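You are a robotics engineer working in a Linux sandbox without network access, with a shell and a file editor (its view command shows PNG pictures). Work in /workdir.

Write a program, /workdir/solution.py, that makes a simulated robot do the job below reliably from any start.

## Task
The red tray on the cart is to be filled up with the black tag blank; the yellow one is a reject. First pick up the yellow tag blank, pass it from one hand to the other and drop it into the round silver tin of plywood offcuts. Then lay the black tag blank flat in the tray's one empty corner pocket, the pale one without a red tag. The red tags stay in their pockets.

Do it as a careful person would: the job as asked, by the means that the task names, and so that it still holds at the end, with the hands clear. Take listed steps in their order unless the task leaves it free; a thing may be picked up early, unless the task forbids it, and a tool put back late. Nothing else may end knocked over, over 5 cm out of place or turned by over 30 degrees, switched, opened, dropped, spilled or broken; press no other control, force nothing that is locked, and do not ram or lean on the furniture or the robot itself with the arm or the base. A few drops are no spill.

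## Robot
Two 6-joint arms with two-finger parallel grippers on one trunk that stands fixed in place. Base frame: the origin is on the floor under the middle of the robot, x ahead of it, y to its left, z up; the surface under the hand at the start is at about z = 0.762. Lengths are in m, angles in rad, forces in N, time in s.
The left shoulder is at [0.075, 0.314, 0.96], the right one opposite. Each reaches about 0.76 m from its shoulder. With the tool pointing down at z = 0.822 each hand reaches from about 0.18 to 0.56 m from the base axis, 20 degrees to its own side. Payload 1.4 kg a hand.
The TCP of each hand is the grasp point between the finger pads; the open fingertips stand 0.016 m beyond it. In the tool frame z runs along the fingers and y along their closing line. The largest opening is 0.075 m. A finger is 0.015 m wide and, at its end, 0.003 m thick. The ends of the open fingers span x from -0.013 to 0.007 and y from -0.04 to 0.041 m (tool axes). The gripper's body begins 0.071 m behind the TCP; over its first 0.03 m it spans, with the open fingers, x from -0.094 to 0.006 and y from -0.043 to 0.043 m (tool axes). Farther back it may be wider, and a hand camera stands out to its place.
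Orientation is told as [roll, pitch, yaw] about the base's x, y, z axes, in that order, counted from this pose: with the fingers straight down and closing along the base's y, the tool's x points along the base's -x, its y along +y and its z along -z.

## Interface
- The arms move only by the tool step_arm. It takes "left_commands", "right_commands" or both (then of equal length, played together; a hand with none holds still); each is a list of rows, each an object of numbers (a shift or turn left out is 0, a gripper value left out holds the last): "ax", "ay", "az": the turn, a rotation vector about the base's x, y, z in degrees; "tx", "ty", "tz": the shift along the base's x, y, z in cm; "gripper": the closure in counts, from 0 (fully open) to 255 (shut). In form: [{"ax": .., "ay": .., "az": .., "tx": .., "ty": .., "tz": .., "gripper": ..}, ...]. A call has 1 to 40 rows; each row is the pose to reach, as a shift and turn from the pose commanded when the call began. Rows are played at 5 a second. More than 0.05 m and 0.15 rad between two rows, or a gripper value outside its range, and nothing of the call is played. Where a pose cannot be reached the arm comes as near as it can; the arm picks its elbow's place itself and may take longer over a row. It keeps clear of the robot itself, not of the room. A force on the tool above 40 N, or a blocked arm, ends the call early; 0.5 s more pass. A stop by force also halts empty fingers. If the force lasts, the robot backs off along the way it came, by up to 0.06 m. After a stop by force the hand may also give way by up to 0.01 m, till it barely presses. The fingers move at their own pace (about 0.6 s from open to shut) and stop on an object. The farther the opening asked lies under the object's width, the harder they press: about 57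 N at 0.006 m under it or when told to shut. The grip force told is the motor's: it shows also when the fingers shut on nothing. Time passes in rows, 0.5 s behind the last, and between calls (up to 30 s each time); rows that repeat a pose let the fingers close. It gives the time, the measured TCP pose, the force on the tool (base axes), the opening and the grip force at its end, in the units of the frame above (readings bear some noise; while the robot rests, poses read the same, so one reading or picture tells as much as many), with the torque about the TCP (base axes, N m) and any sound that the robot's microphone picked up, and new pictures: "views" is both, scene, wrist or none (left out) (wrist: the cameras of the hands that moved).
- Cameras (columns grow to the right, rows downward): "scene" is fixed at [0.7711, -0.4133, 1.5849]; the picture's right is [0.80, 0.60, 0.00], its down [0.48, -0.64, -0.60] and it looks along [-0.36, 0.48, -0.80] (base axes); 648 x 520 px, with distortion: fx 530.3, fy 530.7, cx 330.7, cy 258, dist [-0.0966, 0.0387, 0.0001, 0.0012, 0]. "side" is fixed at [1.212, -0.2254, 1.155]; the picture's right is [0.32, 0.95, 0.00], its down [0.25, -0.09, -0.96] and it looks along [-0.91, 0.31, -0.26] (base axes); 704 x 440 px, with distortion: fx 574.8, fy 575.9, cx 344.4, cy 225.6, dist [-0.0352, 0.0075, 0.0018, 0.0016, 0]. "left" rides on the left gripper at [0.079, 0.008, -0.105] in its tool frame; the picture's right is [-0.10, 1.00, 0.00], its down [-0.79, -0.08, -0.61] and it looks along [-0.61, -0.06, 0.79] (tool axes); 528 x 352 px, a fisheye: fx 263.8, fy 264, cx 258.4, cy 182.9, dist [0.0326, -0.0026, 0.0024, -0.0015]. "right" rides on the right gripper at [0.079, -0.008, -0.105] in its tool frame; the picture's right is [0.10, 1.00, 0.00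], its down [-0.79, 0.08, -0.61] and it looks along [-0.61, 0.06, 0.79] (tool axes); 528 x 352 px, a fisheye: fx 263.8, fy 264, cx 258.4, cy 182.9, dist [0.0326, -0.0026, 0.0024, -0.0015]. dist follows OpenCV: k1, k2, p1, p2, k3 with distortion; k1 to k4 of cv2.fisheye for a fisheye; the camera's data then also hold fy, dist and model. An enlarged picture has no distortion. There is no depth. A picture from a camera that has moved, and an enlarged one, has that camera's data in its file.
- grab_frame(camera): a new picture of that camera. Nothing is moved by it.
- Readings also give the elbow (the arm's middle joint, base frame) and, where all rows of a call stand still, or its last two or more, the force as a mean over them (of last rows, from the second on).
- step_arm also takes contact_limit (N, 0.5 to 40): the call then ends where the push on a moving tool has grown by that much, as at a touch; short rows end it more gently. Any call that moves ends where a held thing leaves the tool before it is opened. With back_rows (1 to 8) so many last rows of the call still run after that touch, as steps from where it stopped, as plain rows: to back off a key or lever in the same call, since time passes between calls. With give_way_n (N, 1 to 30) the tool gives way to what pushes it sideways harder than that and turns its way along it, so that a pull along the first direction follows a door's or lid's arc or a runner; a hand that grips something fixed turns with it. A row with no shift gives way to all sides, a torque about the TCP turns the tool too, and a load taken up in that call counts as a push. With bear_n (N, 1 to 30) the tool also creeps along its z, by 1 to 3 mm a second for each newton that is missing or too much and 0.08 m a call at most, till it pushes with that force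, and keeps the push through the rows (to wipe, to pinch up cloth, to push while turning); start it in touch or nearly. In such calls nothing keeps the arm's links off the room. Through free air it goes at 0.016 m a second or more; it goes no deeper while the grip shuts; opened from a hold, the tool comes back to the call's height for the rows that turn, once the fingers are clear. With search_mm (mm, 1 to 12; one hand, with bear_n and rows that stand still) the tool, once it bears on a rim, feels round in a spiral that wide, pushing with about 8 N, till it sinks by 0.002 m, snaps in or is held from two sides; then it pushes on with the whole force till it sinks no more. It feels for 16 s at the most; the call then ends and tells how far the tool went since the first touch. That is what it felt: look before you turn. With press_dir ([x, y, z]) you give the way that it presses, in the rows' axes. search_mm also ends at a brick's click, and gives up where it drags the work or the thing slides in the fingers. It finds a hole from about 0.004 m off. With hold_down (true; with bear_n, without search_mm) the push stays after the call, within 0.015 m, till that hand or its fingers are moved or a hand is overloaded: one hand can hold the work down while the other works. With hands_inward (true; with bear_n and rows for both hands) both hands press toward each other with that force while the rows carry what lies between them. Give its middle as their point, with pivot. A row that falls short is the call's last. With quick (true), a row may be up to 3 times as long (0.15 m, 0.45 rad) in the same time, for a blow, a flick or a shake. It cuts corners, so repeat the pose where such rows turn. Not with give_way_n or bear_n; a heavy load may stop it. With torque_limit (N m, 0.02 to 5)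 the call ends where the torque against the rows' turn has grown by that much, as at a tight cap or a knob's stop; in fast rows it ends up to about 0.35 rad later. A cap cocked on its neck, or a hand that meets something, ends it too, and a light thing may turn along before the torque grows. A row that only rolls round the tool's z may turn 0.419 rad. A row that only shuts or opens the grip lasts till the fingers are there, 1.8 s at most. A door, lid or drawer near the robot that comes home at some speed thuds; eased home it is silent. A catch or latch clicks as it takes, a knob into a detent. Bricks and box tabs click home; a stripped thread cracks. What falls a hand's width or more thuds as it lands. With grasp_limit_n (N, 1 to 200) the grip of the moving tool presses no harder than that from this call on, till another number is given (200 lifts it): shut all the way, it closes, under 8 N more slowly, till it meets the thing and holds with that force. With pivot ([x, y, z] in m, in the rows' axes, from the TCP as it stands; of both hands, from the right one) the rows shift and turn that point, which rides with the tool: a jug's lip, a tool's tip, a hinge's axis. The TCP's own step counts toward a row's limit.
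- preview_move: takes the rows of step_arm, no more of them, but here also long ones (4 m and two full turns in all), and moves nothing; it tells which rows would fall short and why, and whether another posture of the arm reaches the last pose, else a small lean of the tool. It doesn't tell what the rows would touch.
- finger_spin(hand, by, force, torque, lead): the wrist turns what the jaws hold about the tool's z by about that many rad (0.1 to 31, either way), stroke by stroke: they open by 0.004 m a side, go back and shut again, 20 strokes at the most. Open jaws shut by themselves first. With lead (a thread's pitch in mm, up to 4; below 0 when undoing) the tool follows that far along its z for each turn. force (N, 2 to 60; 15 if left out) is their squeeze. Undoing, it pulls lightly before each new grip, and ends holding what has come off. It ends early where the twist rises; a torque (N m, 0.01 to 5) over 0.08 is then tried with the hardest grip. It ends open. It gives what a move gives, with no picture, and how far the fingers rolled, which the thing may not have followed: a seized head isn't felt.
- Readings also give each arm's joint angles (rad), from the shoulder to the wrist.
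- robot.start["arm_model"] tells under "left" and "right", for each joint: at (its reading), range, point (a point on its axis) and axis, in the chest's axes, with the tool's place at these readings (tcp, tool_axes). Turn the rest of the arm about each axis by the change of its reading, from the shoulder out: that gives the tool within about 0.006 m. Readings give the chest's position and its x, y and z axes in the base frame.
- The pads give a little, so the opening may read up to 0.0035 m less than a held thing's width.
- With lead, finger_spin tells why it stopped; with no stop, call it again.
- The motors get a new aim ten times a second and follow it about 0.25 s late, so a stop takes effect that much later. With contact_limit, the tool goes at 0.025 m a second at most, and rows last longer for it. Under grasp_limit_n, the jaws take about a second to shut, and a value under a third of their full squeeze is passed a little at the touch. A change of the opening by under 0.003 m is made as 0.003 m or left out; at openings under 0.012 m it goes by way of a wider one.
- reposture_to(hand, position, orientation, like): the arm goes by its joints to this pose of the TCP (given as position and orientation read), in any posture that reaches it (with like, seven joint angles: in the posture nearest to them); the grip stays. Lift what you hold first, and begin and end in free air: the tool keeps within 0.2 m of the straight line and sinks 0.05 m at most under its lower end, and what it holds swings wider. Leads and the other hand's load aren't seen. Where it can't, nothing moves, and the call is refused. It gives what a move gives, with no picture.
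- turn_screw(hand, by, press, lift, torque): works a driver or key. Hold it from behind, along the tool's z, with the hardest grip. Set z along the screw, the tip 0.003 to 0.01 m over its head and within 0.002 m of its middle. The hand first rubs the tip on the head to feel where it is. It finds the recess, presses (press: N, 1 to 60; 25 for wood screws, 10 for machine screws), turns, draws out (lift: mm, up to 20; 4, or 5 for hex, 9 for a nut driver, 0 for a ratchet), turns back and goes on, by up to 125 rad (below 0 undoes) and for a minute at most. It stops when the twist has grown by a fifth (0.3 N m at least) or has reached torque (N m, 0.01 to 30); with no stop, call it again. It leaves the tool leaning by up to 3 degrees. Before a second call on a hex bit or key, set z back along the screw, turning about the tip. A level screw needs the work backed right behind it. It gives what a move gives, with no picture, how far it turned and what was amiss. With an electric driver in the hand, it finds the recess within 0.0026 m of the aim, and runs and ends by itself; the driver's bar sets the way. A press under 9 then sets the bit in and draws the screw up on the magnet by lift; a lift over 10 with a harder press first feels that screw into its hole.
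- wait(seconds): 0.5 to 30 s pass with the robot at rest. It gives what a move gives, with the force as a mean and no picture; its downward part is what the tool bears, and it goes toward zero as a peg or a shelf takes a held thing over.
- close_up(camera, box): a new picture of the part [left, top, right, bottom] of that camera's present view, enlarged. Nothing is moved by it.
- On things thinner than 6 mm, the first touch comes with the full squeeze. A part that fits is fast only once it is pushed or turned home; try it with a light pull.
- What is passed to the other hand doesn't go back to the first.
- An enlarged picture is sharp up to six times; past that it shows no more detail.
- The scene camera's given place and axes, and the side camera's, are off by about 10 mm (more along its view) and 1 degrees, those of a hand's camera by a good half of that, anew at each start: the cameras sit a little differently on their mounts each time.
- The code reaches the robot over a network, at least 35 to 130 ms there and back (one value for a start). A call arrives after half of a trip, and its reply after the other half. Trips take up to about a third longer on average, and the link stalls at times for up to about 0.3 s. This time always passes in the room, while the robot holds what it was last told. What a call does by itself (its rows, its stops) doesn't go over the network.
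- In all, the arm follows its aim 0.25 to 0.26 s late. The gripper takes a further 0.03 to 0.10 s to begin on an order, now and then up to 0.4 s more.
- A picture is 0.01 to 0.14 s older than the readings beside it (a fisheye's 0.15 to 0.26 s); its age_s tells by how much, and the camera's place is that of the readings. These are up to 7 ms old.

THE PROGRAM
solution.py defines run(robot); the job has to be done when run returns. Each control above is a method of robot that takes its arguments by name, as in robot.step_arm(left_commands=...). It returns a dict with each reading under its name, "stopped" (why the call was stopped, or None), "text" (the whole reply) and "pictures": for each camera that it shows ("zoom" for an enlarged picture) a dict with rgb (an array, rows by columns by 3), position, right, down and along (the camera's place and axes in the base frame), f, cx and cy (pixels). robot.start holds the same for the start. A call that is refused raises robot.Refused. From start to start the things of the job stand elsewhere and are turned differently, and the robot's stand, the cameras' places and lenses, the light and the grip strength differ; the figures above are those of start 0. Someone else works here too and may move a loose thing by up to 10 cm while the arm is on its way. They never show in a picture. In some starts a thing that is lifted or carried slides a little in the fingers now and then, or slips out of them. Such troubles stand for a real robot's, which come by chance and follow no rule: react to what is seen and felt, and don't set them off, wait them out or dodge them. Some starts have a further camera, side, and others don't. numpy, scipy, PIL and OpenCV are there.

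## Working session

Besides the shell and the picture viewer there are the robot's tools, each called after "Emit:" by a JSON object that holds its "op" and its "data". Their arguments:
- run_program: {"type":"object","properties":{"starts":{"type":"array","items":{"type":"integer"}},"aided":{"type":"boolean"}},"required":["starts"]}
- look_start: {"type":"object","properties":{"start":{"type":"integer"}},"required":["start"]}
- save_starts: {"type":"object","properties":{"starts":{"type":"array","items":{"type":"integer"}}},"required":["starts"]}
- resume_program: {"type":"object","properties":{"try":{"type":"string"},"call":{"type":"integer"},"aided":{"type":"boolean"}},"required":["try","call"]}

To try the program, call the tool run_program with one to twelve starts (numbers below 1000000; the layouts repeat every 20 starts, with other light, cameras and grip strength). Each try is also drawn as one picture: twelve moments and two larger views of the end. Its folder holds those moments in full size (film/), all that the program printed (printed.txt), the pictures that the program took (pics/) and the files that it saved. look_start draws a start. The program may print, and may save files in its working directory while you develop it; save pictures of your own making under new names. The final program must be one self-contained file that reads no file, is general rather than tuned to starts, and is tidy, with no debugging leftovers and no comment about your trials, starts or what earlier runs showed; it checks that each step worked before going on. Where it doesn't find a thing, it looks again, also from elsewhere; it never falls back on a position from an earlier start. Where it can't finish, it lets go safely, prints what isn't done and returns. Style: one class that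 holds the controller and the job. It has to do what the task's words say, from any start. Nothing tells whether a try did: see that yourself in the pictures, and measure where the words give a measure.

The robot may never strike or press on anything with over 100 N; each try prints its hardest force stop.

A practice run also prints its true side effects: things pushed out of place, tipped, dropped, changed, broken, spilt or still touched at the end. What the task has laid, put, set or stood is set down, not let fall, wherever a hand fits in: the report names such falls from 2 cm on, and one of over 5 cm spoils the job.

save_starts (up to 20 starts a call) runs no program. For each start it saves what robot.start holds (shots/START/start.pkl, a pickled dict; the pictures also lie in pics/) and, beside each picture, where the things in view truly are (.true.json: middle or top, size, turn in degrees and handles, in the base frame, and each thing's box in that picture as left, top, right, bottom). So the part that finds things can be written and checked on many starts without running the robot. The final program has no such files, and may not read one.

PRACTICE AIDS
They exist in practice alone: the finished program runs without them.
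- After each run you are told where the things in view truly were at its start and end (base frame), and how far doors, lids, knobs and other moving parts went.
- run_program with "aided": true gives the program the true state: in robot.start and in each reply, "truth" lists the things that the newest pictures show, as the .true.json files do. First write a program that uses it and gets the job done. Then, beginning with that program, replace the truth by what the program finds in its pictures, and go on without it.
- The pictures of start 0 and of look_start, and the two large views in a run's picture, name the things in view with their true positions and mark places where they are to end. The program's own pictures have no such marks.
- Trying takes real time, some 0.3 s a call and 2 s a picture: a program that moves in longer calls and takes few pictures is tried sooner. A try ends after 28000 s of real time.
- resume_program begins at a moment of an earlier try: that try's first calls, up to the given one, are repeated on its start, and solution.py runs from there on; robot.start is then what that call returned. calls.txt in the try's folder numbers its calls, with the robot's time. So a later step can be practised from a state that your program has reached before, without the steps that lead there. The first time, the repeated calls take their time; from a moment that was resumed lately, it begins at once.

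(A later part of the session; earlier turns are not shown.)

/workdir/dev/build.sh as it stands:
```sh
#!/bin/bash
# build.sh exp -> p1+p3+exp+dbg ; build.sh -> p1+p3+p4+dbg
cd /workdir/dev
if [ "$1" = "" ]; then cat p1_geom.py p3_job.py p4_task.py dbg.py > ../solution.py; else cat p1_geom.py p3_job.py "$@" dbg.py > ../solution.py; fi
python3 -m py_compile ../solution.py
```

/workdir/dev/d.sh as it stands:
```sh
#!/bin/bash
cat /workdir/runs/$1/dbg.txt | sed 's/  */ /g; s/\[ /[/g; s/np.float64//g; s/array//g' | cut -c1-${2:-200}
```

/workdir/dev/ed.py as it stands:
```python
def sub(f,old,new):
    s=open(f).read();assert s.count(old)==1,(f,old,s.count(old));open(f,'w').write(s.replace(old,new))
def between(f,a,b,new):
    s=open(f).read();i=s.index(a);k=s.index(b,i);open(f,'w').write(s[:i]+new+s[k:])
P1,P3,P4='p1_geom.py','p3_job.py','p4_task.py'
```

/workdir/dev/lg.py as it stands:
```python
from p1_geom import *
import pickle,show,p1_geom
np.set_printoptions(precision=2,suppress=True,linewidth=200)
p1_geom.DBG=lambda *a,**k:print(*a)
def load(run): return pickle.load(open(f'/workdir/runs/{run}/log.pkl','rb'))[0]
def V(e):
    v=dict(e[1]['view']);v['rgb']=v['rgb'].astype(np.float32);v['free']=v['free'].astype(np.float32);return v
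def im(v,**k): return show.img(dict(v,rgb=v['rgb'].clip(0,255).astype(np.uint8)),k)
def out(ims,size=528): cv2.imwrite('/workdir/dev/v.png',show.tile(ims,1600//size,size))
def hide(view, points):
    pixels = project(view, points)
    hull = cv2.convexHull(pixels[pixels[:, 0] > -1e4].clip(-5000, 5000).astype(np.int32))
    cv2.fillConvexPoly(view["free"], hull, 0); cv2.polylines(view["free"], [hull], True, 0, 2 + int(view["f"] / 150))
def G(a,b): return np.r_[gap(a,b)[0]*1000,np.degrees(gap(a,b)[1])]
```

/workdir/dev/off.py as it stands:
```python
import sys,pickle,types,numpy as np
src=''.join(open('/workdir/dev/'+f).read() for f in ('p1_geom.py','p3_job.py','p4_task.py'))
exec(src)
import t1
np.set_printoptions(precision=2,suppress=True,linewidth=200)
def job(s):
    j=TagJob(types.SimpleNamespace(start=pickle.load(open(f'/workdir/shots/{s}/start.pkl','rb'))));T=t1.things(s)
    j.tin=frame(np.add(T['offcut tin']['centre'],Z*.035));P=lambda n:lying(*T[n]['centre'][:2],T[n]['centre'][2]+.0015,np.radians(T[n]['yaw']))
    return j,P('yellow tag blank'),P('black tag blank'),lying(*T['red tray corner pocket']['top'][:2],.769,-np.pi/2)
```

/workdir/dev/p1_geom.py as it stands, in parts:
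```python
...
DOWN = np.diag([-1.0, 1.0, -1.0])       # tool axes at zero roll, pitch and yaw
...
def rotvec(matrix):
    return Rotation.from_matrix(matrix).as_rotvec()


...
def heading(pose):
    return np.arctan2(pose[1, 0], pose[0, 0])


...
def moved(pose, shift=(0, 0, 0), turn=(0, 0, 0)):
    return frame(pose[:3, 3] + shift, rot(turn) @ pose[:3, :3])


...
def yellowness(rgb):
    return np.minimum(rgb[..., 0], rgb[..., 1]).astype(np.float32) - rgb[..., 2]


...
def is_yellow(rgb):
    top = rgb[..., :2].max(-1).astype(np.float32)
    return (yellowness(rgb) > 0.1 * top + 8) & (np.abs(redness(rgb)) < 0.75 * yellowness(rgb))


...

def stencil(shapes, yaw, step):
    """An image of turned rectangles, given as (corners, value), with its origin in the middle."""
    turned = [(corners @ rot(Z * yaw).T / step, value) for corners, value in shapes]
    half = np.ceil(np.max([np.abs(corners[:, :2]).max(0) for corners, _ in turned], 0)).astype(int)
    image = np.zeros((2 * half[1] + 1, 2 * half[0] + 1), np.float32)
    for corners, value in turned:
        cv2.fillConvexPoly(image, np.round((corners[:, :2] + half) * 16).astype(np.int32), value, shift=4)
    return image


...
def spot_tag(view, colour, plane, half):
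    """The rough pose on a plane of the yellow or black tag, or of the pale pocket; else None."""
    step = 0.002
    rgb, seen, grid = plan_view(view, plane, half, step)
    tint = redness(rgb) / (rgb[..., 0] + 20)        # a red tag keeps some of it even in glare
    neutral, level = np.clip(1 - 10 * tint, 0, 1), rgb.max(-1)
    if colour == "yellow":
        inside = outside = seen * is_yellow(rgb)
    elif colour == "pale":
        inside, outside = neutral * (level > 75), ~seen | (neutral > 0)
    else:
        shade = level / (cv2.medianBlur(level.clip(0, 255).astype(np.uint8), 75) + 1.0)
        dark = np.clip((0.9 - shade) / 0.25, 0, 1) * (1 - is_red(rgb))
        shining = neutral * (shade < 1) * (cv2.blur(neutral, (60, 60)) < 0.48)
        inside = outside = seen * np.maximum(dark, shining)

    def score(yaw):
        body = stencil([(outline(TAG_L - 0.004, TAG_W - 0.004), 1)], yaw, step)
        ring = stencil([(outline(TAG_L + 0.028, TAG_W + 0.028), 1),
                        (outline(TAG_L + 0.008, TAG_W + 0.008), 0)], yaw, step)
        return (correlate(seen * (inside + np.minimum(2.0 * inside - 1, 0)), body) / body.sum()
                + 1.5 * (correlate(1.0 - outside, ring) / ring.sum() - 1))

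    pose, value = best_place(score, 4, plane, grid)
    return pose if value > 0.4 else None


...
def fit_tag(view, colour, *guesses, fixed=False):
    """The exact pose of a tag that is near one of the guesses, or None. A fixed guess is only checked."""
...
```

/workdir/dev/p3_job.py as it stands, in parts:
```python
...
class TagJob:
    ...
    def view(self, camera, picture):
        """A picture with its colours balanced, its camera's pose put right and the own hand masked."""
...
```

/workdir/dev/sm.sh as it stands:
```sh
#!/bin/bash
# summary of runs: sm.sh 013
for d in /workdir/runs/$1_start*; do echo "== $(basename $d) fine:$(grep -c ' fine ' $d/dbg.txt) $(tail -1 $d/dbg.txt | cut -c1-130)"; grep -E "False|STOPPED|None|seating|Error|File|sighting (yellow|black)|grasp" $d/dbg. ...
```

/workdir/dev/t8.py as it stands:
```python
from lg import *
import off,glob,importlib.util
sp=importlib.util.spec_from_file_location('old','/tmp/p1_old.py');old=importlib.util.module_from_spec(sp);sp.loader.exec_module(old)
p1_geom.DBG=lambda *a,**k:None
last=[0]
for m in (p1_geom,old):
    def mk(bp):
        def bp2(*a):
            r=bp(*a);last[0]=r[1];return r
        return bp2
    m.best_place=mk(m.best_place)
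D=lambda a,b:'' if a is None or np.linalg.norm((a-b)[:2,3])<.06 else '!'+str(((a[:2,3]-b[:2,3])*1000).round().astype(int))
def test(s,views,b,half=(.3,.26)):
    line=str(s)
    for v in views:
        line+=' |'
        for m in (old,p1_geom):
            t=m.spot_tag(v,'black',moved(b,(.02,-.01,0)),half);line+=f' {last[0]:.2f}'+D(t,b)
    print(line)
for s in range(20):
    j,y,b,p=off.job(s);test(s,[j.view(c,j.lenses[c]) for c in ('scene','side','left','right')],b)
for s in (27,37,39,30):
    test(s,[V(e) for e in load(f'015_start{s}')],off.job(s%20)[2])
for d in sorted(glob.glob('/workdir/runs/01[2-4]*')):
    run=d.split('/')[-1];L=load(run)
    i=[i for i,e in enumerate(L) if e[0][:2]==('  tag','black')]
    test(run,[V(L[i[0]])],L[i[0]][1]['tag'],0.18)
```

```bash
cd /workdir/dev; cp p1_geom.py /tmp/p1_old.py; python3 - <<'E'
from ed import *
sub(P1,'''        inside = outside = seen * is_yellow(rgb)
''','''        faint = np.clip((yellowness(rgb) - surroundings(yellowness(rgb) + 100) + 94) / 8, 0, 1)
        inside = outside = seen * np.maximum(is_yellow(rgb), faint * (level > 180) * (tint < 0.06))
''')
sub(P1,'''level / (cv2.medianBlur(level.clip(0, 255).astype(np.uint8), 75) + 1.0)''','''level / (surroundings(level) + 1)''')
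sub(P1,'''def stencil(''','''def surroundings(image):
    return cv2.medianBlur(image.clip(0, 255).astype(np.uint8), 75).astype(np.float32)


def stencil(''')
E
./build.sh; sed -e "s/m.spot_tag(v,'black',moved(b,(.02,-.01,0)),half)/m.spot_tag(v,'yellow',*(half==0.18 and (b,half) or (lying(.47,0,.765),(.3,.8))))/; s/'right')\],b)/'right')],y)/; s/job(s%20)\[2\]/job(s%20)[1]/; s/'  tag','black'/'  tag','yellow'/" t8.py > t9.py; python3 t9.py
```

```text
0 | 0.99 0.99 | 0.92 0.92 | 1.00 0.94 | 0.00 0.00
1 | 0.89 0.89 | 1.00 1.00 | 1.00 1.00 | 0.93![ -16 -105] 0.93![ -16 -105]
2 | 1.00 1.00 | 1.00 1.00 | 1.00 1.00 | 0.96 0.96
3 | 1.00 1.00 | 0.88 0.88 | 1.00 1.00 | 0.00 0.00
4 | 1.00 1.00 | 0.92 0.92 | 1.00 0.99 | 0.00 0.00
5 | 1.00 1.00 | 0.84 0.84 | 1.00 1.00 | 0.75 0.75
6 | 1.00 1.00 | 0.64 0.64 | 1.00 1.00 | 0.94![ -1 -75] 0.94![ -1 -75]
7 | 0.98 0.98 | 0.89 0.89 | 1.00 1.00 | 0.01 0.00
8 | 0.98 0.98 | 1.00 1.00 | 1.00 1.00 | 0.00 0.00
9 | 0.98 0.98 | 1.00 1.00 | 1.00 1.00 | 0.00 0.00
10 | 1.00 1.00 | 1.00 1.00 | 0.23 0.96 | 0.82 0.82
11 | 0.99 0.99 | 1.00 1.00 | 0.44 1.00 | 0.56![35 50] 0.56![35 50]
12 | 1.00 0.99 | 0.99 0.96 | 0.54 0.97 | 0.70 0.51![49 56]
13 | 1.00 1.00 | 0.98 0.98 | 1.00 1.00 | 0.00 0.00
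14 | 1.00 1.00 | 0.98 0.98 | 0.88 1.00 | 0.01 0.01
15 | 1.00 1.00 | 1.00 1.00 | 1.00 1.00 | 0.03 0.03
16 | 1.00 1.00 | 1.00 1.00 | 0.04 0.04 | 1.00 1.00
17 | 0.00 1.00 | 0.66 0.66 | 1.00 0.87 | 0.00 0.00
18 | 1.00 1.00 | 0.95 0.95 | 1.00 1.00 | 0.00 0.00
19 | 1.00 0.99 | 1.00 1.00 | 0.02 0.05 | 1.00 1.00
27 | 1.00 1.00 | 1.00 1.00 | 0.96 0.96 | 0.00 0.00 | 1.00 1.00 | 0.67 0.67 | 0.99 0.97 | 0.00 0.00
37 | 0.93 0.93 | 0.95 0.95 | 0.93 0.93 | 0.00 0.00 | 0.99 0.99 | 0.79![58 61] 0.79![58 61] | 0.97 0.97 | 0.00 0.00
39 | 1.00 1.00 | 1.00 1.00 | 1.00 0.88 | 0.98![-44 -56] 0.98![-44 -56] | 0.95 0.95 | 0.99 0.99 | 0.99 0.99 | 0.35 0.35
30 | 0.86 0.86 | 1.00 1.00 | 1.00 0.99 | 0.81 0.81 | 0.99 1.00 | 0.84 0.84 | 0.90 0.90 | 0.00 0.00
012_start1 | 1.00 1.00
012_start6 | 1.00 1.00
013_start0 | 1.00 1.00
013_start19 | 1.00 1.00
013_start7 | 1.00 1.00
014_start17 | 1.00 1.00
014_start2 | 1.00 1.00
014_start4 | 1.00 1.00
014_start5 | 1.00 1.00
014_start8 | 1.00 1.00
014_start9 | 1.00 1.00
```

```bash
cd /workdir/dev; cat > t10.py <<'E'
from lg import *
import off
ims=[]
for s in (16,19,10):
    j,y,b,p=off.job(s);v=j.view('left',j.lenses['left']);ims.append(im(v,tag=y))
cv2.imwrite('v.png',np.hstack(ims))
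E
python3 t10.py
```

```text
(no output)
```

View /workdir/dev/v.png

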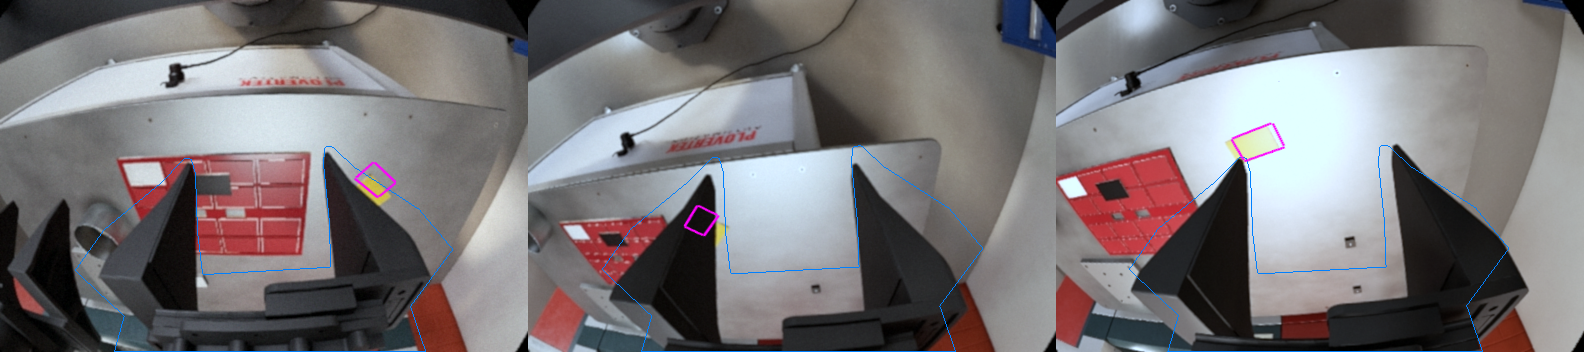

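```bash
cd /workdir/dev; ./build.sh
```

```text
(no output)
```

Emit:
{"op": "run_program", "data": {"starts": [50,31,32,23,34,35,36,17,38,33]}}

```text
start 50: the program ran to its end; ended at 178 s after 145 calls; force stops 0; side effects: none; picture: runs/016_start50/film.png
truly, at the start (base frame, m): yellow tag blank middle [0.416, 0.2, 0.764], turned 104.0 degrees; offcut tin middle [0.475, -0.454, 0.797], turned 12.0 degrees; black tag blank middle [0.45, -0.112, 0.771], turned -90.0 degrees; red tray corner pocket top [0.426, -0.236, 0.766], turned -90.0 degrees; red tag blank middle [0.426, -0.153, 0.768], turned -90.0 degrees; red tag blank middle [0.481, -0.236, 0.768], turned -90.0 degrees; red tag blank middle [0.481, -0.153, 0.768], turned -90.0 degrees; red tag blank middle [0.426, -0.071, 0.768], turned -90.0 degrees; red tag blank middle [0.481, -0.071, 0.768], turned -90.0 degrees; red tag blank middle [0.558, -0.236, 0.768], turned -90.0 degrees; red tray middle [0.52, -0.112, 0.765], turned -90.0 degrees; red tag blank middle [0.558, -0.153, 0.768], turned -90.0 degrees; plywood offcut middle [0.452, -0.479, 0.769], turned -42.0 degrees; plywood offcut middle [0.508, -0.447, 0.769], turned 102.0 degrees; red tag blank middle [0.427, 0.012, 0.768], turned -90.0 degrees; plywood offcut middle [0.492, -0.484, 0.769], turned 30.0 degrees
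truly, at the end (base frame, m): yellow tag blank middle [0.461, -0.454, 0.774], turned 176.0 degrees; offcut tin middle [0.475, -0.454, 0.797], turned 12.0 degrees; black tag blank middle [0.426, -0.236, 0.768], turned -90.0 degrees; red tray corner pocket top [0.426, -0.236, 0.766], turned -90.0 degrees; plywood offcut middle [0.449, -0.487, 0.769], turned -20.0 degrees; plywood offcut middle [0.479, -0.42, 0.769], turned 174.0 degrees; plywood offcut middle [0.496, -0.489, 0.769], turned 25.0 degrees; plywood offcut middle [0.511, -0.446, 0.769], turned 104.0 degrees
[172|100] seating [-0.   -0.04 -0.01] 1.464 [-0.14 -0.21  0.12  0.19]
Done: the yellow tag blank is in the tin, and the black one lies in the tray's corner pocket.

start 31: the program ran to its end; ended at 193 s after 171 calls; force stops 0; side effects: none; picture: runs/016_start31/film.png
truly, at the start (base frame, m): yellow tag blank middle [0.343, 0.222, 0.764], turned -17.0 degrees; offcut tin middle [0.429, -0.378, 0.797], turned 149.0 degrees; black tag blank middle [0.45, -0.06, 0.771], turned -90.0 degrees; red tray corner pocket top [0.426, -0.184, 0.766], turned -90.0 degrees; red tag blank middle [0.427, 0.064, 0.768], turned -90.0 degrees; red tag blank middle [0.426, -0.101, 0.768], turned -90.0 degrees; red tag blank middle [0.426, -0.019, 0.768], turned -90.0 degrees; red tag blank middle [0.481, -0.184, 0.768], turned -90.0 degrees; plywood offcut middle [0.4, -0.361, 0.769], turned -121.0 degrees; red tag blank middle [0.481, -0.101, 0.768], turned -90.0 degrees; red tag blank middle [0.482, 0.064, 0.768], turned -90.0 degrees; red tag blank middle [0.481, -0.019, 0.768], turned -90.0 degrees; plywood offcut middle [0.403, -0.401, 0.769], turned -48.0 degrees; plywood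 offcut middle [0.463, -0.375, 0.769], turned 96.0 degrees; red tray middle [0.52, -0.06, 0.765], turned -90.0 degrees; plywood offcut middle [0.442, -0.409, 0.769], turned 24.0 degrees
truly, at the end (base frame, m): yellow tag blank middle [0.418, -0.372, 0.774], turned -8.0 degrees; offcut tin middle [0.429, -0.378, 0.797], turned 149.0 degrees; black tag blank middle [0.427, -0.184, 0.768], turned -90.0 degrees; red tray corner pocket top [0.427, -0.184, 0.766], turned -90.0 degrees; plywood offcut middle [0.403, -0.401, 0.769], turned -48.0 degrees; plywood offcut middle [0.444, -0.414, 0.769], turned 20.0 degrees; plywood offcut middle [0.466, -0.376, 0.769], turned 86.0 degrees
[186|126] seating [ 0.77 -0.07 -0.37] 0.639 [-0.75 -0.53  0.   -0.22]
Done: the yellow tag blank is in the tin, and the black one lies in the tray's corner pocket.

start 32: the program ran to its end; ended at 185 s after 182 calls; force stops 0; side effects: none; picture: runs/016_start32/film.png
truly, at the start (base frame, m): yellow tag blank middle [0.459, 0.36, 0.764], turned 27.0 degrees; offcut tin middle [0.396, -0.435, 0.797], turned 19.0 degrees; black tag blank middle [0.45, -0.029, 0.771], turned -90.0 degrees; red tray corner pocket top [0.426, -0.153, 0.766], turned -90.0 degrees; red tag blank middle [0.426, -0.07, 0.768], turned -90.0 degrees; red tag blank middle [0.481, -0.153, 0.768], turned -90.0 degrees; red tag blank middle [0.481, -0.07, 0.768], turned -90.0 degrees; red tag blank middle [0.427, 0.012, 0.768], turned -90.0 degrees; plywood offcut middle [0.395, -0.401, 0.769], turned -179.0 degrees; plywood offcut middle [0.363, -0.425, 0.769], turned -107.0 degrees; red tag blank middle [0.482, 0.012, 0.768], turned -90.0 degrees; red tag blank middle [0.558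, -0.153, 0.768], turned -90.0 degrees; red tray middle [0.52, -0.029, 0.765], turned -90.0 degrees; red tag blank middle [0.558, -0.07, 0.768], turned -90.0 degrees; plywood offcut middle [0.428, -0.424, 0.769], turned 109.0 degrees; red tag blank middle [0.427, 0.095, 0.768], turned -90.0 degrees
truly, at the end (base frame, m): yellow tag blank middle [0.387, -0.436, 0.774], turned -34.0 degrees; offcut tin middle [0.396, -0.435, 0.797], turned 19.0 degrees; black tag blank middle [0.426, -0.154, 0.768], turned -90.0 degrees; red tray corner pocket top [0.427, -0.153, 0.766], turned -90.0 degrees; plywood offcut middle [0.376, -0.472, 0.769], turned -31.0 degrees; plywood offcut middle [0.395, -0.401, 0.769], turned -179.0 degrees; plywood offcut middle [0.424, -0.465, 0.769], turned 57.0 degrees; plywood offcut middle [0.428, -0.424, 0.769], turned 109.0 degrees
[178|134] seating [-0.48  0.23 -0.09] 0.97 [-0.57 -0.13  0.39 -0.04]
Done: the yellow tag blank is in the tin, and the black one lies in the tray's corner pocket.

start 23: the program ran to its end; ended at 176 s after 147 calls; force stops 0; side effects: none; picture: runs/016_start23/film.png
truly, at the start (base frame, m): yellow tag blank middle [0.334, 0.525, 0.764], turned -118.0 degrees; offcut tin middle [0.428, -0.069, 0.797], turned -174.0 degrees; black tag blank middle [0.45, 0.255, 0.771], turned -90.0 degrees; red tray corner pocket top [0.426, 0.131, 0.766], turned -90.0 degrees; plywood offcut middle [0.421, -0.102, 0.769], turned -12.0 degrees; plywood offcut middle [0.457, -0.086, 0.769], turned 60.0 degrees; plywood offcut middle [0.394, -0.072, 0.769], turned -84.0 degrees; plywood offcut middle [0.453, -0.046, 0.769], turned 132.0 degrees; plywood offcut middle [0.414, -0.038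, 0.769], turned -156.0 degrees; red tag blank middle [0.426, 0.296, 0.768], turned -90.0 degrees; red tag blank middle [0.427, 0.379, 0.768], turned -90.0 degrees; red tag blank middle [0.427, 0.214, 0.768], turned -90.0 degrees; red tag blank middle [0.482, 0.296, 0.768], turned -90.0 degrees; red tag blank middle [0.481, 0.379, 0.768], turned -90.0 degrees; red tag blank middle [0.481, 0.214, 0.768], turned -90.0 degrees; red tray middle [0.52, 0.255, 0.765], turned -90.0 degrees
truly, at the end (base frame, m): yellow tag blank middle [0.415, -0.075, 0.774], turned -149.0 degrees; offcut tin middle [0.428, -0.069, 0.797], turned -174.0 degrees; black tag blank middle [0.427, 0.131, 0.768], turned -89.0 degrees; red tray corner pocket top [0.427, 0.131, 0.766], turned -90.0 degrees; red tag blank middle [0.426, 0.379, 0.768], turned -90.0 degrees; red tag blank middle [0.481, 0.379, 0.768], turned -90.0 degrees; red tag blank middle [0.428, 0.297, 0.768], turned -90.0 degrees; red tag blank middle [0.482, 0.296, 0.768], turned -90.0 degrees
[168|95] seating [-0.44 -0.25 -0.11] 0.96 [ 0.   -2.02 -0.22  1.81]
Done: the yellow tag blank is in the tin, and the black one lies in the tray's corner pocket.

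start 34: the program ran to its end; ended at 169 s after 149 calls; force stops 0; side effects: none; picture: runs/016_start34/film.png
truly, at the start (base frame, m): yellow tag blank middle [0.333, 0.329, 0.764], turned -70.0 degrees; offcut tin middle [0.494, -0.133, 0.797], turned -157.0 degrees; black tag blank middle [0.45, 0.168, 0.771], turned -90.0 degrees; red tray corner pocket top [0.426, 0.044, 0.766], turned -90.0 degrees; plywood offcut middle [0.497, -0.167, 0.769], turned 5.0 degrees; plywood offcut middle [0.463, -0.146, 0.769], turned -67.0 degrees; plywood offcut middle [0.512, -0.104, 0.769], turned 149.0 degrees; red tag blank middle [0.482, 0.044, 0.768], turned -90.0 degrees; stop box plug middle [0.284, -0.085, 0.592], turned -90.0 degrees; red tag blank middle [0.427, 0.292, 0.768], turned -90.0 degrees; red tag blank middle [0.559, 0.044, 0.768], turned -90.0 degrees; red tag blank middle [0.613, 0.044, 0.768], turned -90.0 degrees; red tag blank middle [0.481, 0.292, 0.768], turned -90.0 degrees; white plastic block middle [0.76, -0.095, 0.769], turned -82.0 degrees; red tag blank middle [0.427, 0.127, 0.768], turned -90.0 degrees; red tag blank middle [0.426, 0.209, 0.768], turned -90.0 degrees
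truly, at the end (base frame, m): yellow tag blank middle [0.482, -0.133, 0.774], turned 26.0 degrees; offcut tin middle [0.494, -0.133, 0.797], turned -157.0 degrees; black tag blank middle [0.426, 0.044, 0.768], turned -90.0 degrees; red tray corner pocket top [0.427, 0.044, 0.766], turned -90.0 degrees; red tag blank middle [0.427, 0.292, 0.768], turned -90.0 degrees; red tag blank middle [0.482, 0.292, 0.768], turned -90.0 degrees
[161|98] seating [-0.46  0.27 -0.34] 0.988 [-0.21 -0.61 -0.48 -0.07]
Done: the yellow tag blank is in the tin, and the black one lies in the tray's corner pocket.

start 35: the program ran to its end; ended at 190 s after 155 calls; force stops 0; side effects: none; picture: runs/016_start35/film.png
truly, at the start (base frame, m): yellow tag blank middle [0.461, 0.387, 0.764], turned -118.0 degrees; offcut tin middle [0.481, -0.221, 0.797], turned -148.0 degrees; black tag blank middle [0.409, 0.1, 0.771], turned -90.0 degrees; red tray corner pocket top [0.385, -0.024, 0.766], turned -90.0 degrees; red tag blank middle [0.386, 0.059, 0.768], turned -90.0 degrees; red tag blank middle [0.44, -0.024, 0.768], turned -90.0 degrees; red tag blank middle [0.441, 0.059, 0.768], turned -90.0 degrees; red tag blank middle [0.386, 0.141, 0.768], turned -90.0 degrees; red tag blank middle [0.517, -0.024, 0.768], turned -90.0 degrees; red tag blank middle [0.441, 0.141, 0.768], turned -90.0 degrees; plywood offcut middle [0.452, -0.239, 0.769], turned -58.0 degrees; red tray middle [0.479, 0.1, 0.765], turned -90.0 degrees; red tag blank middle [0.518, 0.059, 0.768], turned -90.0 degrees; red tag blank middle [0.386, 0.224, 0.768], turned -90.0 degrees; plywood offcut middle [0.489, -0.254, 0.769], turned 14.0 degrees; plywood offcut middle [0.515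, -0.223, 0.769], turned 86.0 degrees
truly, at the end (base frame, m): yellow tag blank middle [0.472, -0.219, 0.774], turned -172.0 degrees; offcut tin middle [0.481, -0.221, 0.797], turned -148.0 degrees; black tag blank middle [0.386, -0.023, 0.768], turned -90.0 degrees; red tray corner pocket top [0.386, -0.024, 0.766], turned -90.0 degrees; red tag blank middle [0.386, 0.224, 0.768], turned -90.0 degrees
[181|94] seating [ 0.05 -0.02 -0.55] 1.314 [-0.3  -1.12 -0.8   0.02]
Done: the yellow tag blank is in the tin, and the black one lies in the tray's corner pocket.

start 36: the program ran to its end; ended at 193 s after 178 calls; force stops 0; side effects: none; picture: runs/016_start36/film.png
truly, at the start (base frame, m): yellow tag blank middle [0.478, 0.25, 0.764], turned 47.0 degrees; offcut tin middle [0.561, -0.309, 0.797], turned 155.0 degrees; black tag blank middle [0.45, -0.045, 0.771], turned -90.0 degrees; red tray corner pocket top [0.426, -0.169, 0.766], turned -90.0 degrees; red tag blank middle [0.426, -0.086, 0.768], turned -90.0 degrees; red tag blank middle [0.481, -0.169, 0.768], turned -90.0 degrees; red tag blank middle [0.481, -0.086, 0.768], turned -90.0 degrees; red tag blank middle [0.426, -0.004, 0.768], turned -90.0 degrees; red tag blank middle [0.481, -0.004, 0.768], turned -90.0 degrees; plywood offcut middle [0.53, -0.295, 0.769], turned -115.0 degrees; red tray middle [0.52, -0.045, 0.765], turned -90.0 degrees; red tag blank middle [0.558, -0.169, 0.768], turned -90.0 degrees; red tag blank middle [0.558, -0.086, 0.768], turned -90.0 degrees; red tag blank middle [0.427, 0.079, 0.768], turned -90.0 degrees; plywood offcut middle [0.538, -0.334, 0.769], turned -43.0 degrees; plywood offcut middle [0.565, -0.275, 0.769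], turned 173.0 degrees
truly, at the end (base frame, m): yellow tag blank middle [0.551, -0.306, 0.774], turned 6.0 degrees; offcut tin middle [0.561, -0.309, 0.797], turned 155.0 degrees; black tag blank middle [0.427, -0.17, 0.768], turned -90.0 degrees; red tray corner pocket top [0.426, -0.169, 0.766], turned -90.0 degrees
[186|132] seating [-1.02 -0.18 -0.01] 0.449 [-0.29 -0.04  0.28  0.03]
Done: the yellow tag blank is in the tin, and the black one lies in the tray's corner pocket.

start 17: the program ran to its end; ended at 186 s after 116 calls; force stops 0; side effects: none; picture: runs/016_start17/film.png
truly, at the start (base frame, m): yellow tag blank middle [0.528, 0.517, 0.764], turned -115.0 degrees; offcut tin middle [0.427, -0.136, 0.797], turned 159.0 degrees; black tag blank middle [0.5, 0.284, 0.771], turned -90.0 degrees; red tray corner pocket top [0.476, 0.16, 0.766], turned -90.0 degrees; plywood offcut middle [0.406, -0.163, 0.769], turned -39.0 degrees; plywood offcut middle [0.446, -0.164, 0.769], turned 33.0 degrees; plywood offcut middle [0.395, -0.124, 0.769], turned -111.0 degrees; plywood offcut middle [0.46, -0.127, 0.769], turned 105.0 degrees; plywood offcut middle [0.429, -0.102, 0.769], turned 177.0 degrees; stop box plug middle [0.334, -0.035, 0.592], turned -90.0 degrees; red tag blank middle [0.477, 0.408, 0.768], turned -90.0 degrees; red tag blank middle [0.476, 0.325, 0.768], turned -90.0 degrees; red tag blank middle [0.531, 0.408, 0.768], turned -90.0 degrees
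truly, at the end (base frame, m): yellow tag blank middle [0.528, 0.517, 0.764], turned -115.0 degrees; offcut tin middle [0.427, -0.136, 0.797], turned 159.0 degrees; black tag blank middle [0.5, 0.284, 0.771], turned -90.0 degrees; red tray corner pocket top [0.476, 0.16, 0.766], turned -90.0 degrees; red tag blank middle [0.477, 0.408, 0.768], turned -90.0 degrees; red tag blank middle [0.476, 0.325, 0.768], turned -90.0 degrees; red tag blank middle [0.531, 0.408, 0.768], turned -90.0 degrees
[172|51]   tag yellow  236 [0, 0, 0, 0] False 
Not done: the yellow tag blank is not in the tin and the black tag blank is not in its pocket (the yellow tag blank kept slipping).

start 38: the program ran to its end; ended at 150 s after 130 calls; force stops 0; side effects: none; picture: runs/016_start38/film.png
truly, at the start (base frame, m): yellow tag blank middle [0.363, 0.437, 0.764], turned 176.0 degrees; offcut tin middle [0.459, -0.121, 0.797], turned 20.0 degrees; black tag blank middle [0.4, 0.215, 0.771], turned -90.0 degrees; red tray corner pocket top [0.376, 0.091, 0.766], turned -90.0 degrees; plywood offcut middle [0.44, -0.149, 0.769], turned -34.0 degrees; plywood offcut middle [0.48, -0.148, 0.769], turned 38.0 degrees; plywood offcut middle [0.426, -0.112, 0.769], turned -106.0 degrees; plywood offcut middle [0.491, -0.109, 0.769], turned 110.0 degrees; plywood offcut middle [0.458, -0.087, 0.769], turned -178.0 degrees; red tag blank middle [0.377, 0.339, 0.768], turned -90.0 degrees; red tag blank middle [0.376, 0.256, 0.768], turned -90.0 degrees; red tag blank middle [0.377, 0.174, 0.768], turned -90.0 degrees; red tag blank middle [0.431, 0.339, 0.768], turned -90.0 degrees; red tag blank middle [0.432, 0.256, 0.768], turned -90.0 degrees; red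 tag blank middle [0.431, 0.174, 0.768], turned -90.0 degrees; red tray middle [0.47, 0.215, 0.765], turned -90.0 degrees
truly, at the end (base frame, m): yellow tag blank middle [0.447, -0.126, 0.774], turned -154.0 degrees; offcut tin middle [0.459, -0.121, 0.797], turned 20.0 degrees; black tag blank middle [0.376, 0.091, 0.768], turned -90.0 degrees; red tray corner pocket top [0.377, 0.091, 0.766], turned -90.0 degrees; red tag blank middle [0.377, 0.339, 0.768], turned -90.0 degrees; red tag blank middle [0.432, 0.339, 0.768], turned -90.0 degrees; red tag blank middle [0.378, 0.256, 0.768], turned -90.0 degrees; red tag blank middle [0.43, 0.257, 0.768], turned -90.0 degrees; red tag blank middle [0.509, 0.339, 0.768], turned -90.0 degrees
[143|85] seating [-0.84  0.27 -0.  ] 0.515 [ 0.37 -1.74 -0.38  1.73]
Done: the yellow tag blank is in the tin, and the black one lies in the tray's corner pocket.

start 33: the program ran to its end; ended at 172 s after 149 calls; force stops 0; side effects: none; picture: runs/016_start33/film.png
truly, at the start (base frame, m): yellow tag blank middle [0.502, 0.6, 0.764], turned 15.0 degrees; offcut tin middle [0.404, -0.079, 0.797], turned -2.0 degrees; black tag blank middle [0.45, 0.249, 0.771], turned -90.0 degrees; red tray corner pocket top [0.426, 0.125, 0.766], turned -90.0 degrees; plywood offcut middle [0.413, -0.112, 0.769], turned 16.0 degrees; plywood offcut middle [0.376, -0.098, 0.769], turned -56.0 degrees; plywood offcut middle [0.438, -0.08, 0.769], turned 88.0 degrees; plywood offcut middle [0.377, -0.058, 0.769], turned -128.0 degrees; plywood offcut middle [0.416, -0.047, 0.769], turned 160.0 degrees; red tag blank middle [0.427, 0.373, 0.768], turned -90.0 degrees; stop box plug middle [0.284,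 -0.035, 0.592], turned -90.0 degrees; red tag blank middle [0.481, 0.373, 0.768], turned -90.0 degrees; red tag blank middle [0.426, 0.29, 0.768], turned -90.0 degrees
truly, at the end (base frame, m): yellow tag blank middle [0.401, -0.075, 0.774], turned 31.0 degrees; offcut tin middle [0.404, -0.079, 0.797], turned -2.0 degrees; black tag blank middle [0.427, 0.126, 0.768], turned -90.0 degrees; red tray corner pocket top [0.427, 0.125, 0.766], turned -90.0 degrees; red tag blank middle [0.427, 0.373, 0.768], turned -90.0 degrees; red tag blank middle [0.482, 0.373, 0.768], turned -90.0 degrees; red tag blank middle [0.427, 0.29, 0.768], turned -90.0 degrees; red tag blank middle [0.482, 0.29, 0.768], turned -90.0 degrees
[165|88] seating [ 0.08 -0.11 -0.17] 1.176 [-0.27 -0.72 -0.07  0.38]
Done: the yellow tag blank is in the tin, and the black one lies in the tray's corner pocket.
```

```bash
cd /workdir/dev; ./d.sh 016_start17 | head -24; ./sm.sh 016 | grep -v -E "sighting|grasp|seating| tin " | head -50; python3 show.py s=500 016_start17:4,6,9
```

```text
[5|0] pocket sighting [574. 283. 769.] [484. 163. 769.]
[5|1] tin sighting [430. -130. 832.]
[14|2] calib left [7.72 3.36 -12.72] -0.29 0.083
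[25|3] calib right [-1.45 -4.48 2.67] 0.007 0.098
[28|4] sighting yellow [532. 518. 765.]
[28|5] grasp ('left', -1, (0.2617993877991494))
[35|6] seek 3
[35|7] tag yellow 236 [45, 73, 45, 73] True [236, 95, 236]
[35|8] grasp ('left', -1, (0.2617993877991494))
[40|9] tag yellow 236 [0, 0, 0, 0] False 
[48|10] sighting yellow [532. 518. 765.]
[48|11] grasp ('left', -1, (0.2617993877991494))
[54|12] seek 3
[54|13] tag yellow 236 [45, 73, 45, 73] True [236, 236, 236]
[54|14] grasp ('left', -1, (0.2617993877991494))
[58|15] tag yellow 236 [0, 0, 0, 0] False 
[65|16] sighting yellow [532. 518. 765.]
[65|17] grasp ('left', -1, (0.2617993877991494))
[72|18] seek 3
[72|19] tag yellow 236 [45, 73, 45, 73] True [236, 115, 236]
[72|20] grasp ('left', -1, (0.2617993877991494))
[77|21] tag yellow 236 [0, 0, 0, 0] False 
[85|22] sighting yellow [532. 518. 765.]
[85|23] grasp ('left', -1, (0.2617993877991494))
[40|9] tag yellow 236 [0, 0, 0, 0] False 
[58|15] tag yellow 236 [0, 0, 0, 0] False 
[77|21] tag yellow 236 [0, 0, 0, 0] False 
[97|27] tag yellow 236 [0, 0, 0, 0] False 
[116|33] tag yellow 236 [0, 0, 0, 0] False 
[135|39] tag yellow 236 [0, 0, 0, 0] False 
[153|45] tag yellow 236 [0, 0, 0, 0] False 
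[172|51] tag yellow 236 [0, 0, 0, 0] False 
== 016_start23 fine:14 Done: the yellow tag blank is in the tin, and the black one lies in the tray's corner pocket.
== 016_start31 fine:35 Done: the yellow tag blank is in the tin, and the black one lies in the tray's corner pocket.
== 016_start32 fine:43 Done: the yellow tag blank is in the tin, and the black one lies in the tray's corner pocket.
== 016_start33 fine:14 Done: the yellow tag blank is in the tin, and the black one lies in the tray's corner pocket.
== 016_start34 fine:17 Done: the yellow tag blank is in the tin, and the black one lies in the tray's corner pocket.
== 016_start35 fine:7 Done: the yellow tag blank is in the tin, and the black one lies in the tray's corner pocket.
[38|9] tag yellow 236 [0, 0, 0, 0] False 
== 016_start36 fine:37 Done: the yellow tag blank is in the tin, and the black one lies in the tray's corner pocket.
== 016_start38 fine:12 Done: the yellow tag blank is in the tin, and the black one lies in the tray's corner pocket.
== 016_start50 fine:15 Done: the yellow tag blank is in the tin, and the black one lies in the tray's corner pocket.
```

View /workdir/dev/v.png

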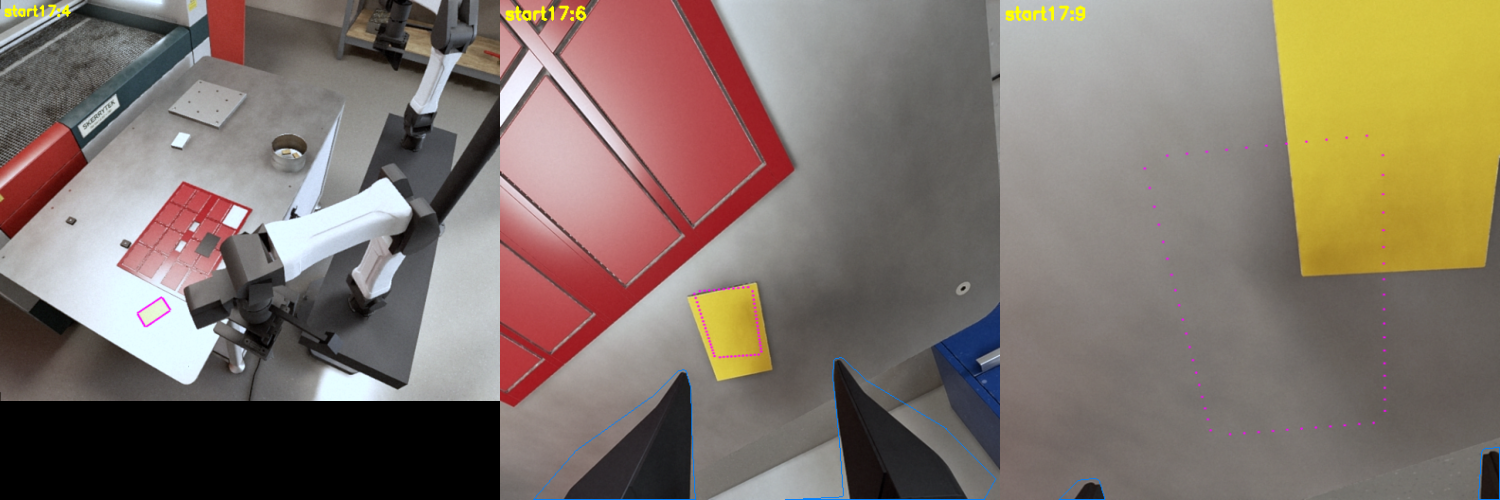

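```bash
cd /workdir/dev; cat > t10.py <<'E'
from lg import *
L=load('016_start17')
for i in (6,7,9,13,15):
    k=L[i][1];v=V(L[i]);print(i,'tool',v['tool'][:3,3]*1000,np.degrees(rotvec(v['tool'][:3,:3]@DOWN)),'tag',k['tag'][:3,3]*1000,np.degrees(k['tag'][:2,2]),np.degrees(heading(k['tag'])),L[i][2]['left_joint angles'])
v=V(L[9]);g=L[9][1]['tag']
for up in (0,.02,-.02):
    r=spot_tag(v,'yellow',moved(g,Z*up),.1);print(None if r is None else r[:3,3]*1000)
    if r is not None:
        t=fit_tag(v,'yellow',r)
        if t is not None: print(t[:3,3]*1000,np.degrees(t[:2,2]))
L=load('014_start17')
for i in (8,9,11,12,13):
    k=L[i][1];v=V(L[i]);print(i,'tool',v['tool'][:3,3]*1000,np.degrees(rotvec(v['tool'][:3,:3]@DOWN)),'tag',k['tag'][:3,3]*1000,np.degrees(k['tag'][:2,2]),np.degrees(heading(k['tag'])),L[i][2]['left_joint angles'])
E
python3 t10.py; grep -n "" ../runs/016_start17/calls.txt | sed -n 18,32p | cut -c1-220
```

```text
6 tool [536.5 523.9 887.4] [  7.97 -15.17  63.6 ] tag [592.37 564.21 765.  ] [0. 0.] 64.0 [-0.44, 1.124, 0.0, 0.459, 1.323, 1.73, 0.658]
7 tool [536.5 523.9 887.4] [  7.97 -15.17  63.6 ] tag [573.98 547.64 805.25] [-9.83 -4.41] 67.72519266444466 [-0.44, 1.124, 0.0, 0.459, 1.323, 1.73, 0.658]
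9 tool [559.5 544.2 862.2] [  7.11 -24.88  67.28] tag [569.69 545.72 799.36] [-9.83 -4.41] 67.72519266444466 [-0.454, 0.998, 0.0, 0.827, 0.923, 1.74, 0.705]
13 tool [530.1 519.4 880.5] [  8.11 -13.44  63.59] tag [557.7  539.87 788.65] [-6.91 -2.78] 67.34768792658912 [-0.436, 1.094, 0.0, 0.543, 1.299, 1.731, 0.663]
15 tool [548.4 537.3 849.2] [  7.35 -21.48  67.2 ] tag [553.75 538.27 785.48] [-6.91 -2.78] 67.34768792658912 [-0.454, 1.004, 0.0, 0.855, 0.946, 1.737, 0.707]
[529.49 515.59 789.98]
  tag yellow  96 [40, 0, 0, 53] False 
[511.27 523.43 807.41]
  tag yellow  90 [0, 0, 45, 35] False 
[539.14 528.68 772.69]
  tag yellow  137 [45, 29, 0, 62] False 
8 tool [492.1 545.6 886.4] [ 5.81 -9.31 71.36] tag [541.62 540.97 765.  ] [0. 0.] 64.0 [-0.538, 1.023, 0.0, 0.654, 1.319, 1.679, 0.703]
9 tool [492.1 545.6 886.4] [ 5.81 -9.31 71.36] tag [538.65 538.13 771.45] [-3.45 -1.4 ] 67.54042301026146 [-0.538, 1.023, 0.0, 0.654, 1.319, 1.679, 0.703]
11 tool [532.6 538.7 826.8] [  4.85 -12.49  67.42] tag [539.14 535.1  769.38] [-4.64 -1.04] 67.45536326548442 [-0.489, 1.175, 0.0, 0.6, 1.169, 1.67, 0.682]
12 tool [535.9 536.8 800.4] [  4.03 -13.54  67.24] tag [534.62 532.32 769.98] [-4.33 -0.99] 67.24448995882786 [-0.487, 1.155, 0.0, 0.744, 1.026, 1.658, 0.682]
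13 tool [533.1 534.4 790.4] [  4.05 -13.38  67.15] tag [533.53 531.32 769.6 ] [-4.36 -0.99] 67.1556880475698 [-0.485, 1.145, 0.0, 0.805, 0.979, 1.66, 0.682]
18:18 28.3 s grab_frame
19:19 35.3 s step_arm
20:20 35.4 s close_up
21:21 37.9 s step_arm
22:22 38.9 s step_arm
23:23 39.7 s step_arm
24:24 40.5 s step_arm
25:25 40.8 s close_up
26:26 42.0 s step_arm
27:27 43.0 s step_arm
28:28 44.0 s step_arm
29:29 48.0 s step_arm
30:30 48.1 s grab_frame
31:31 54.5 s step_arm
32:32 54.6 s close_up
```

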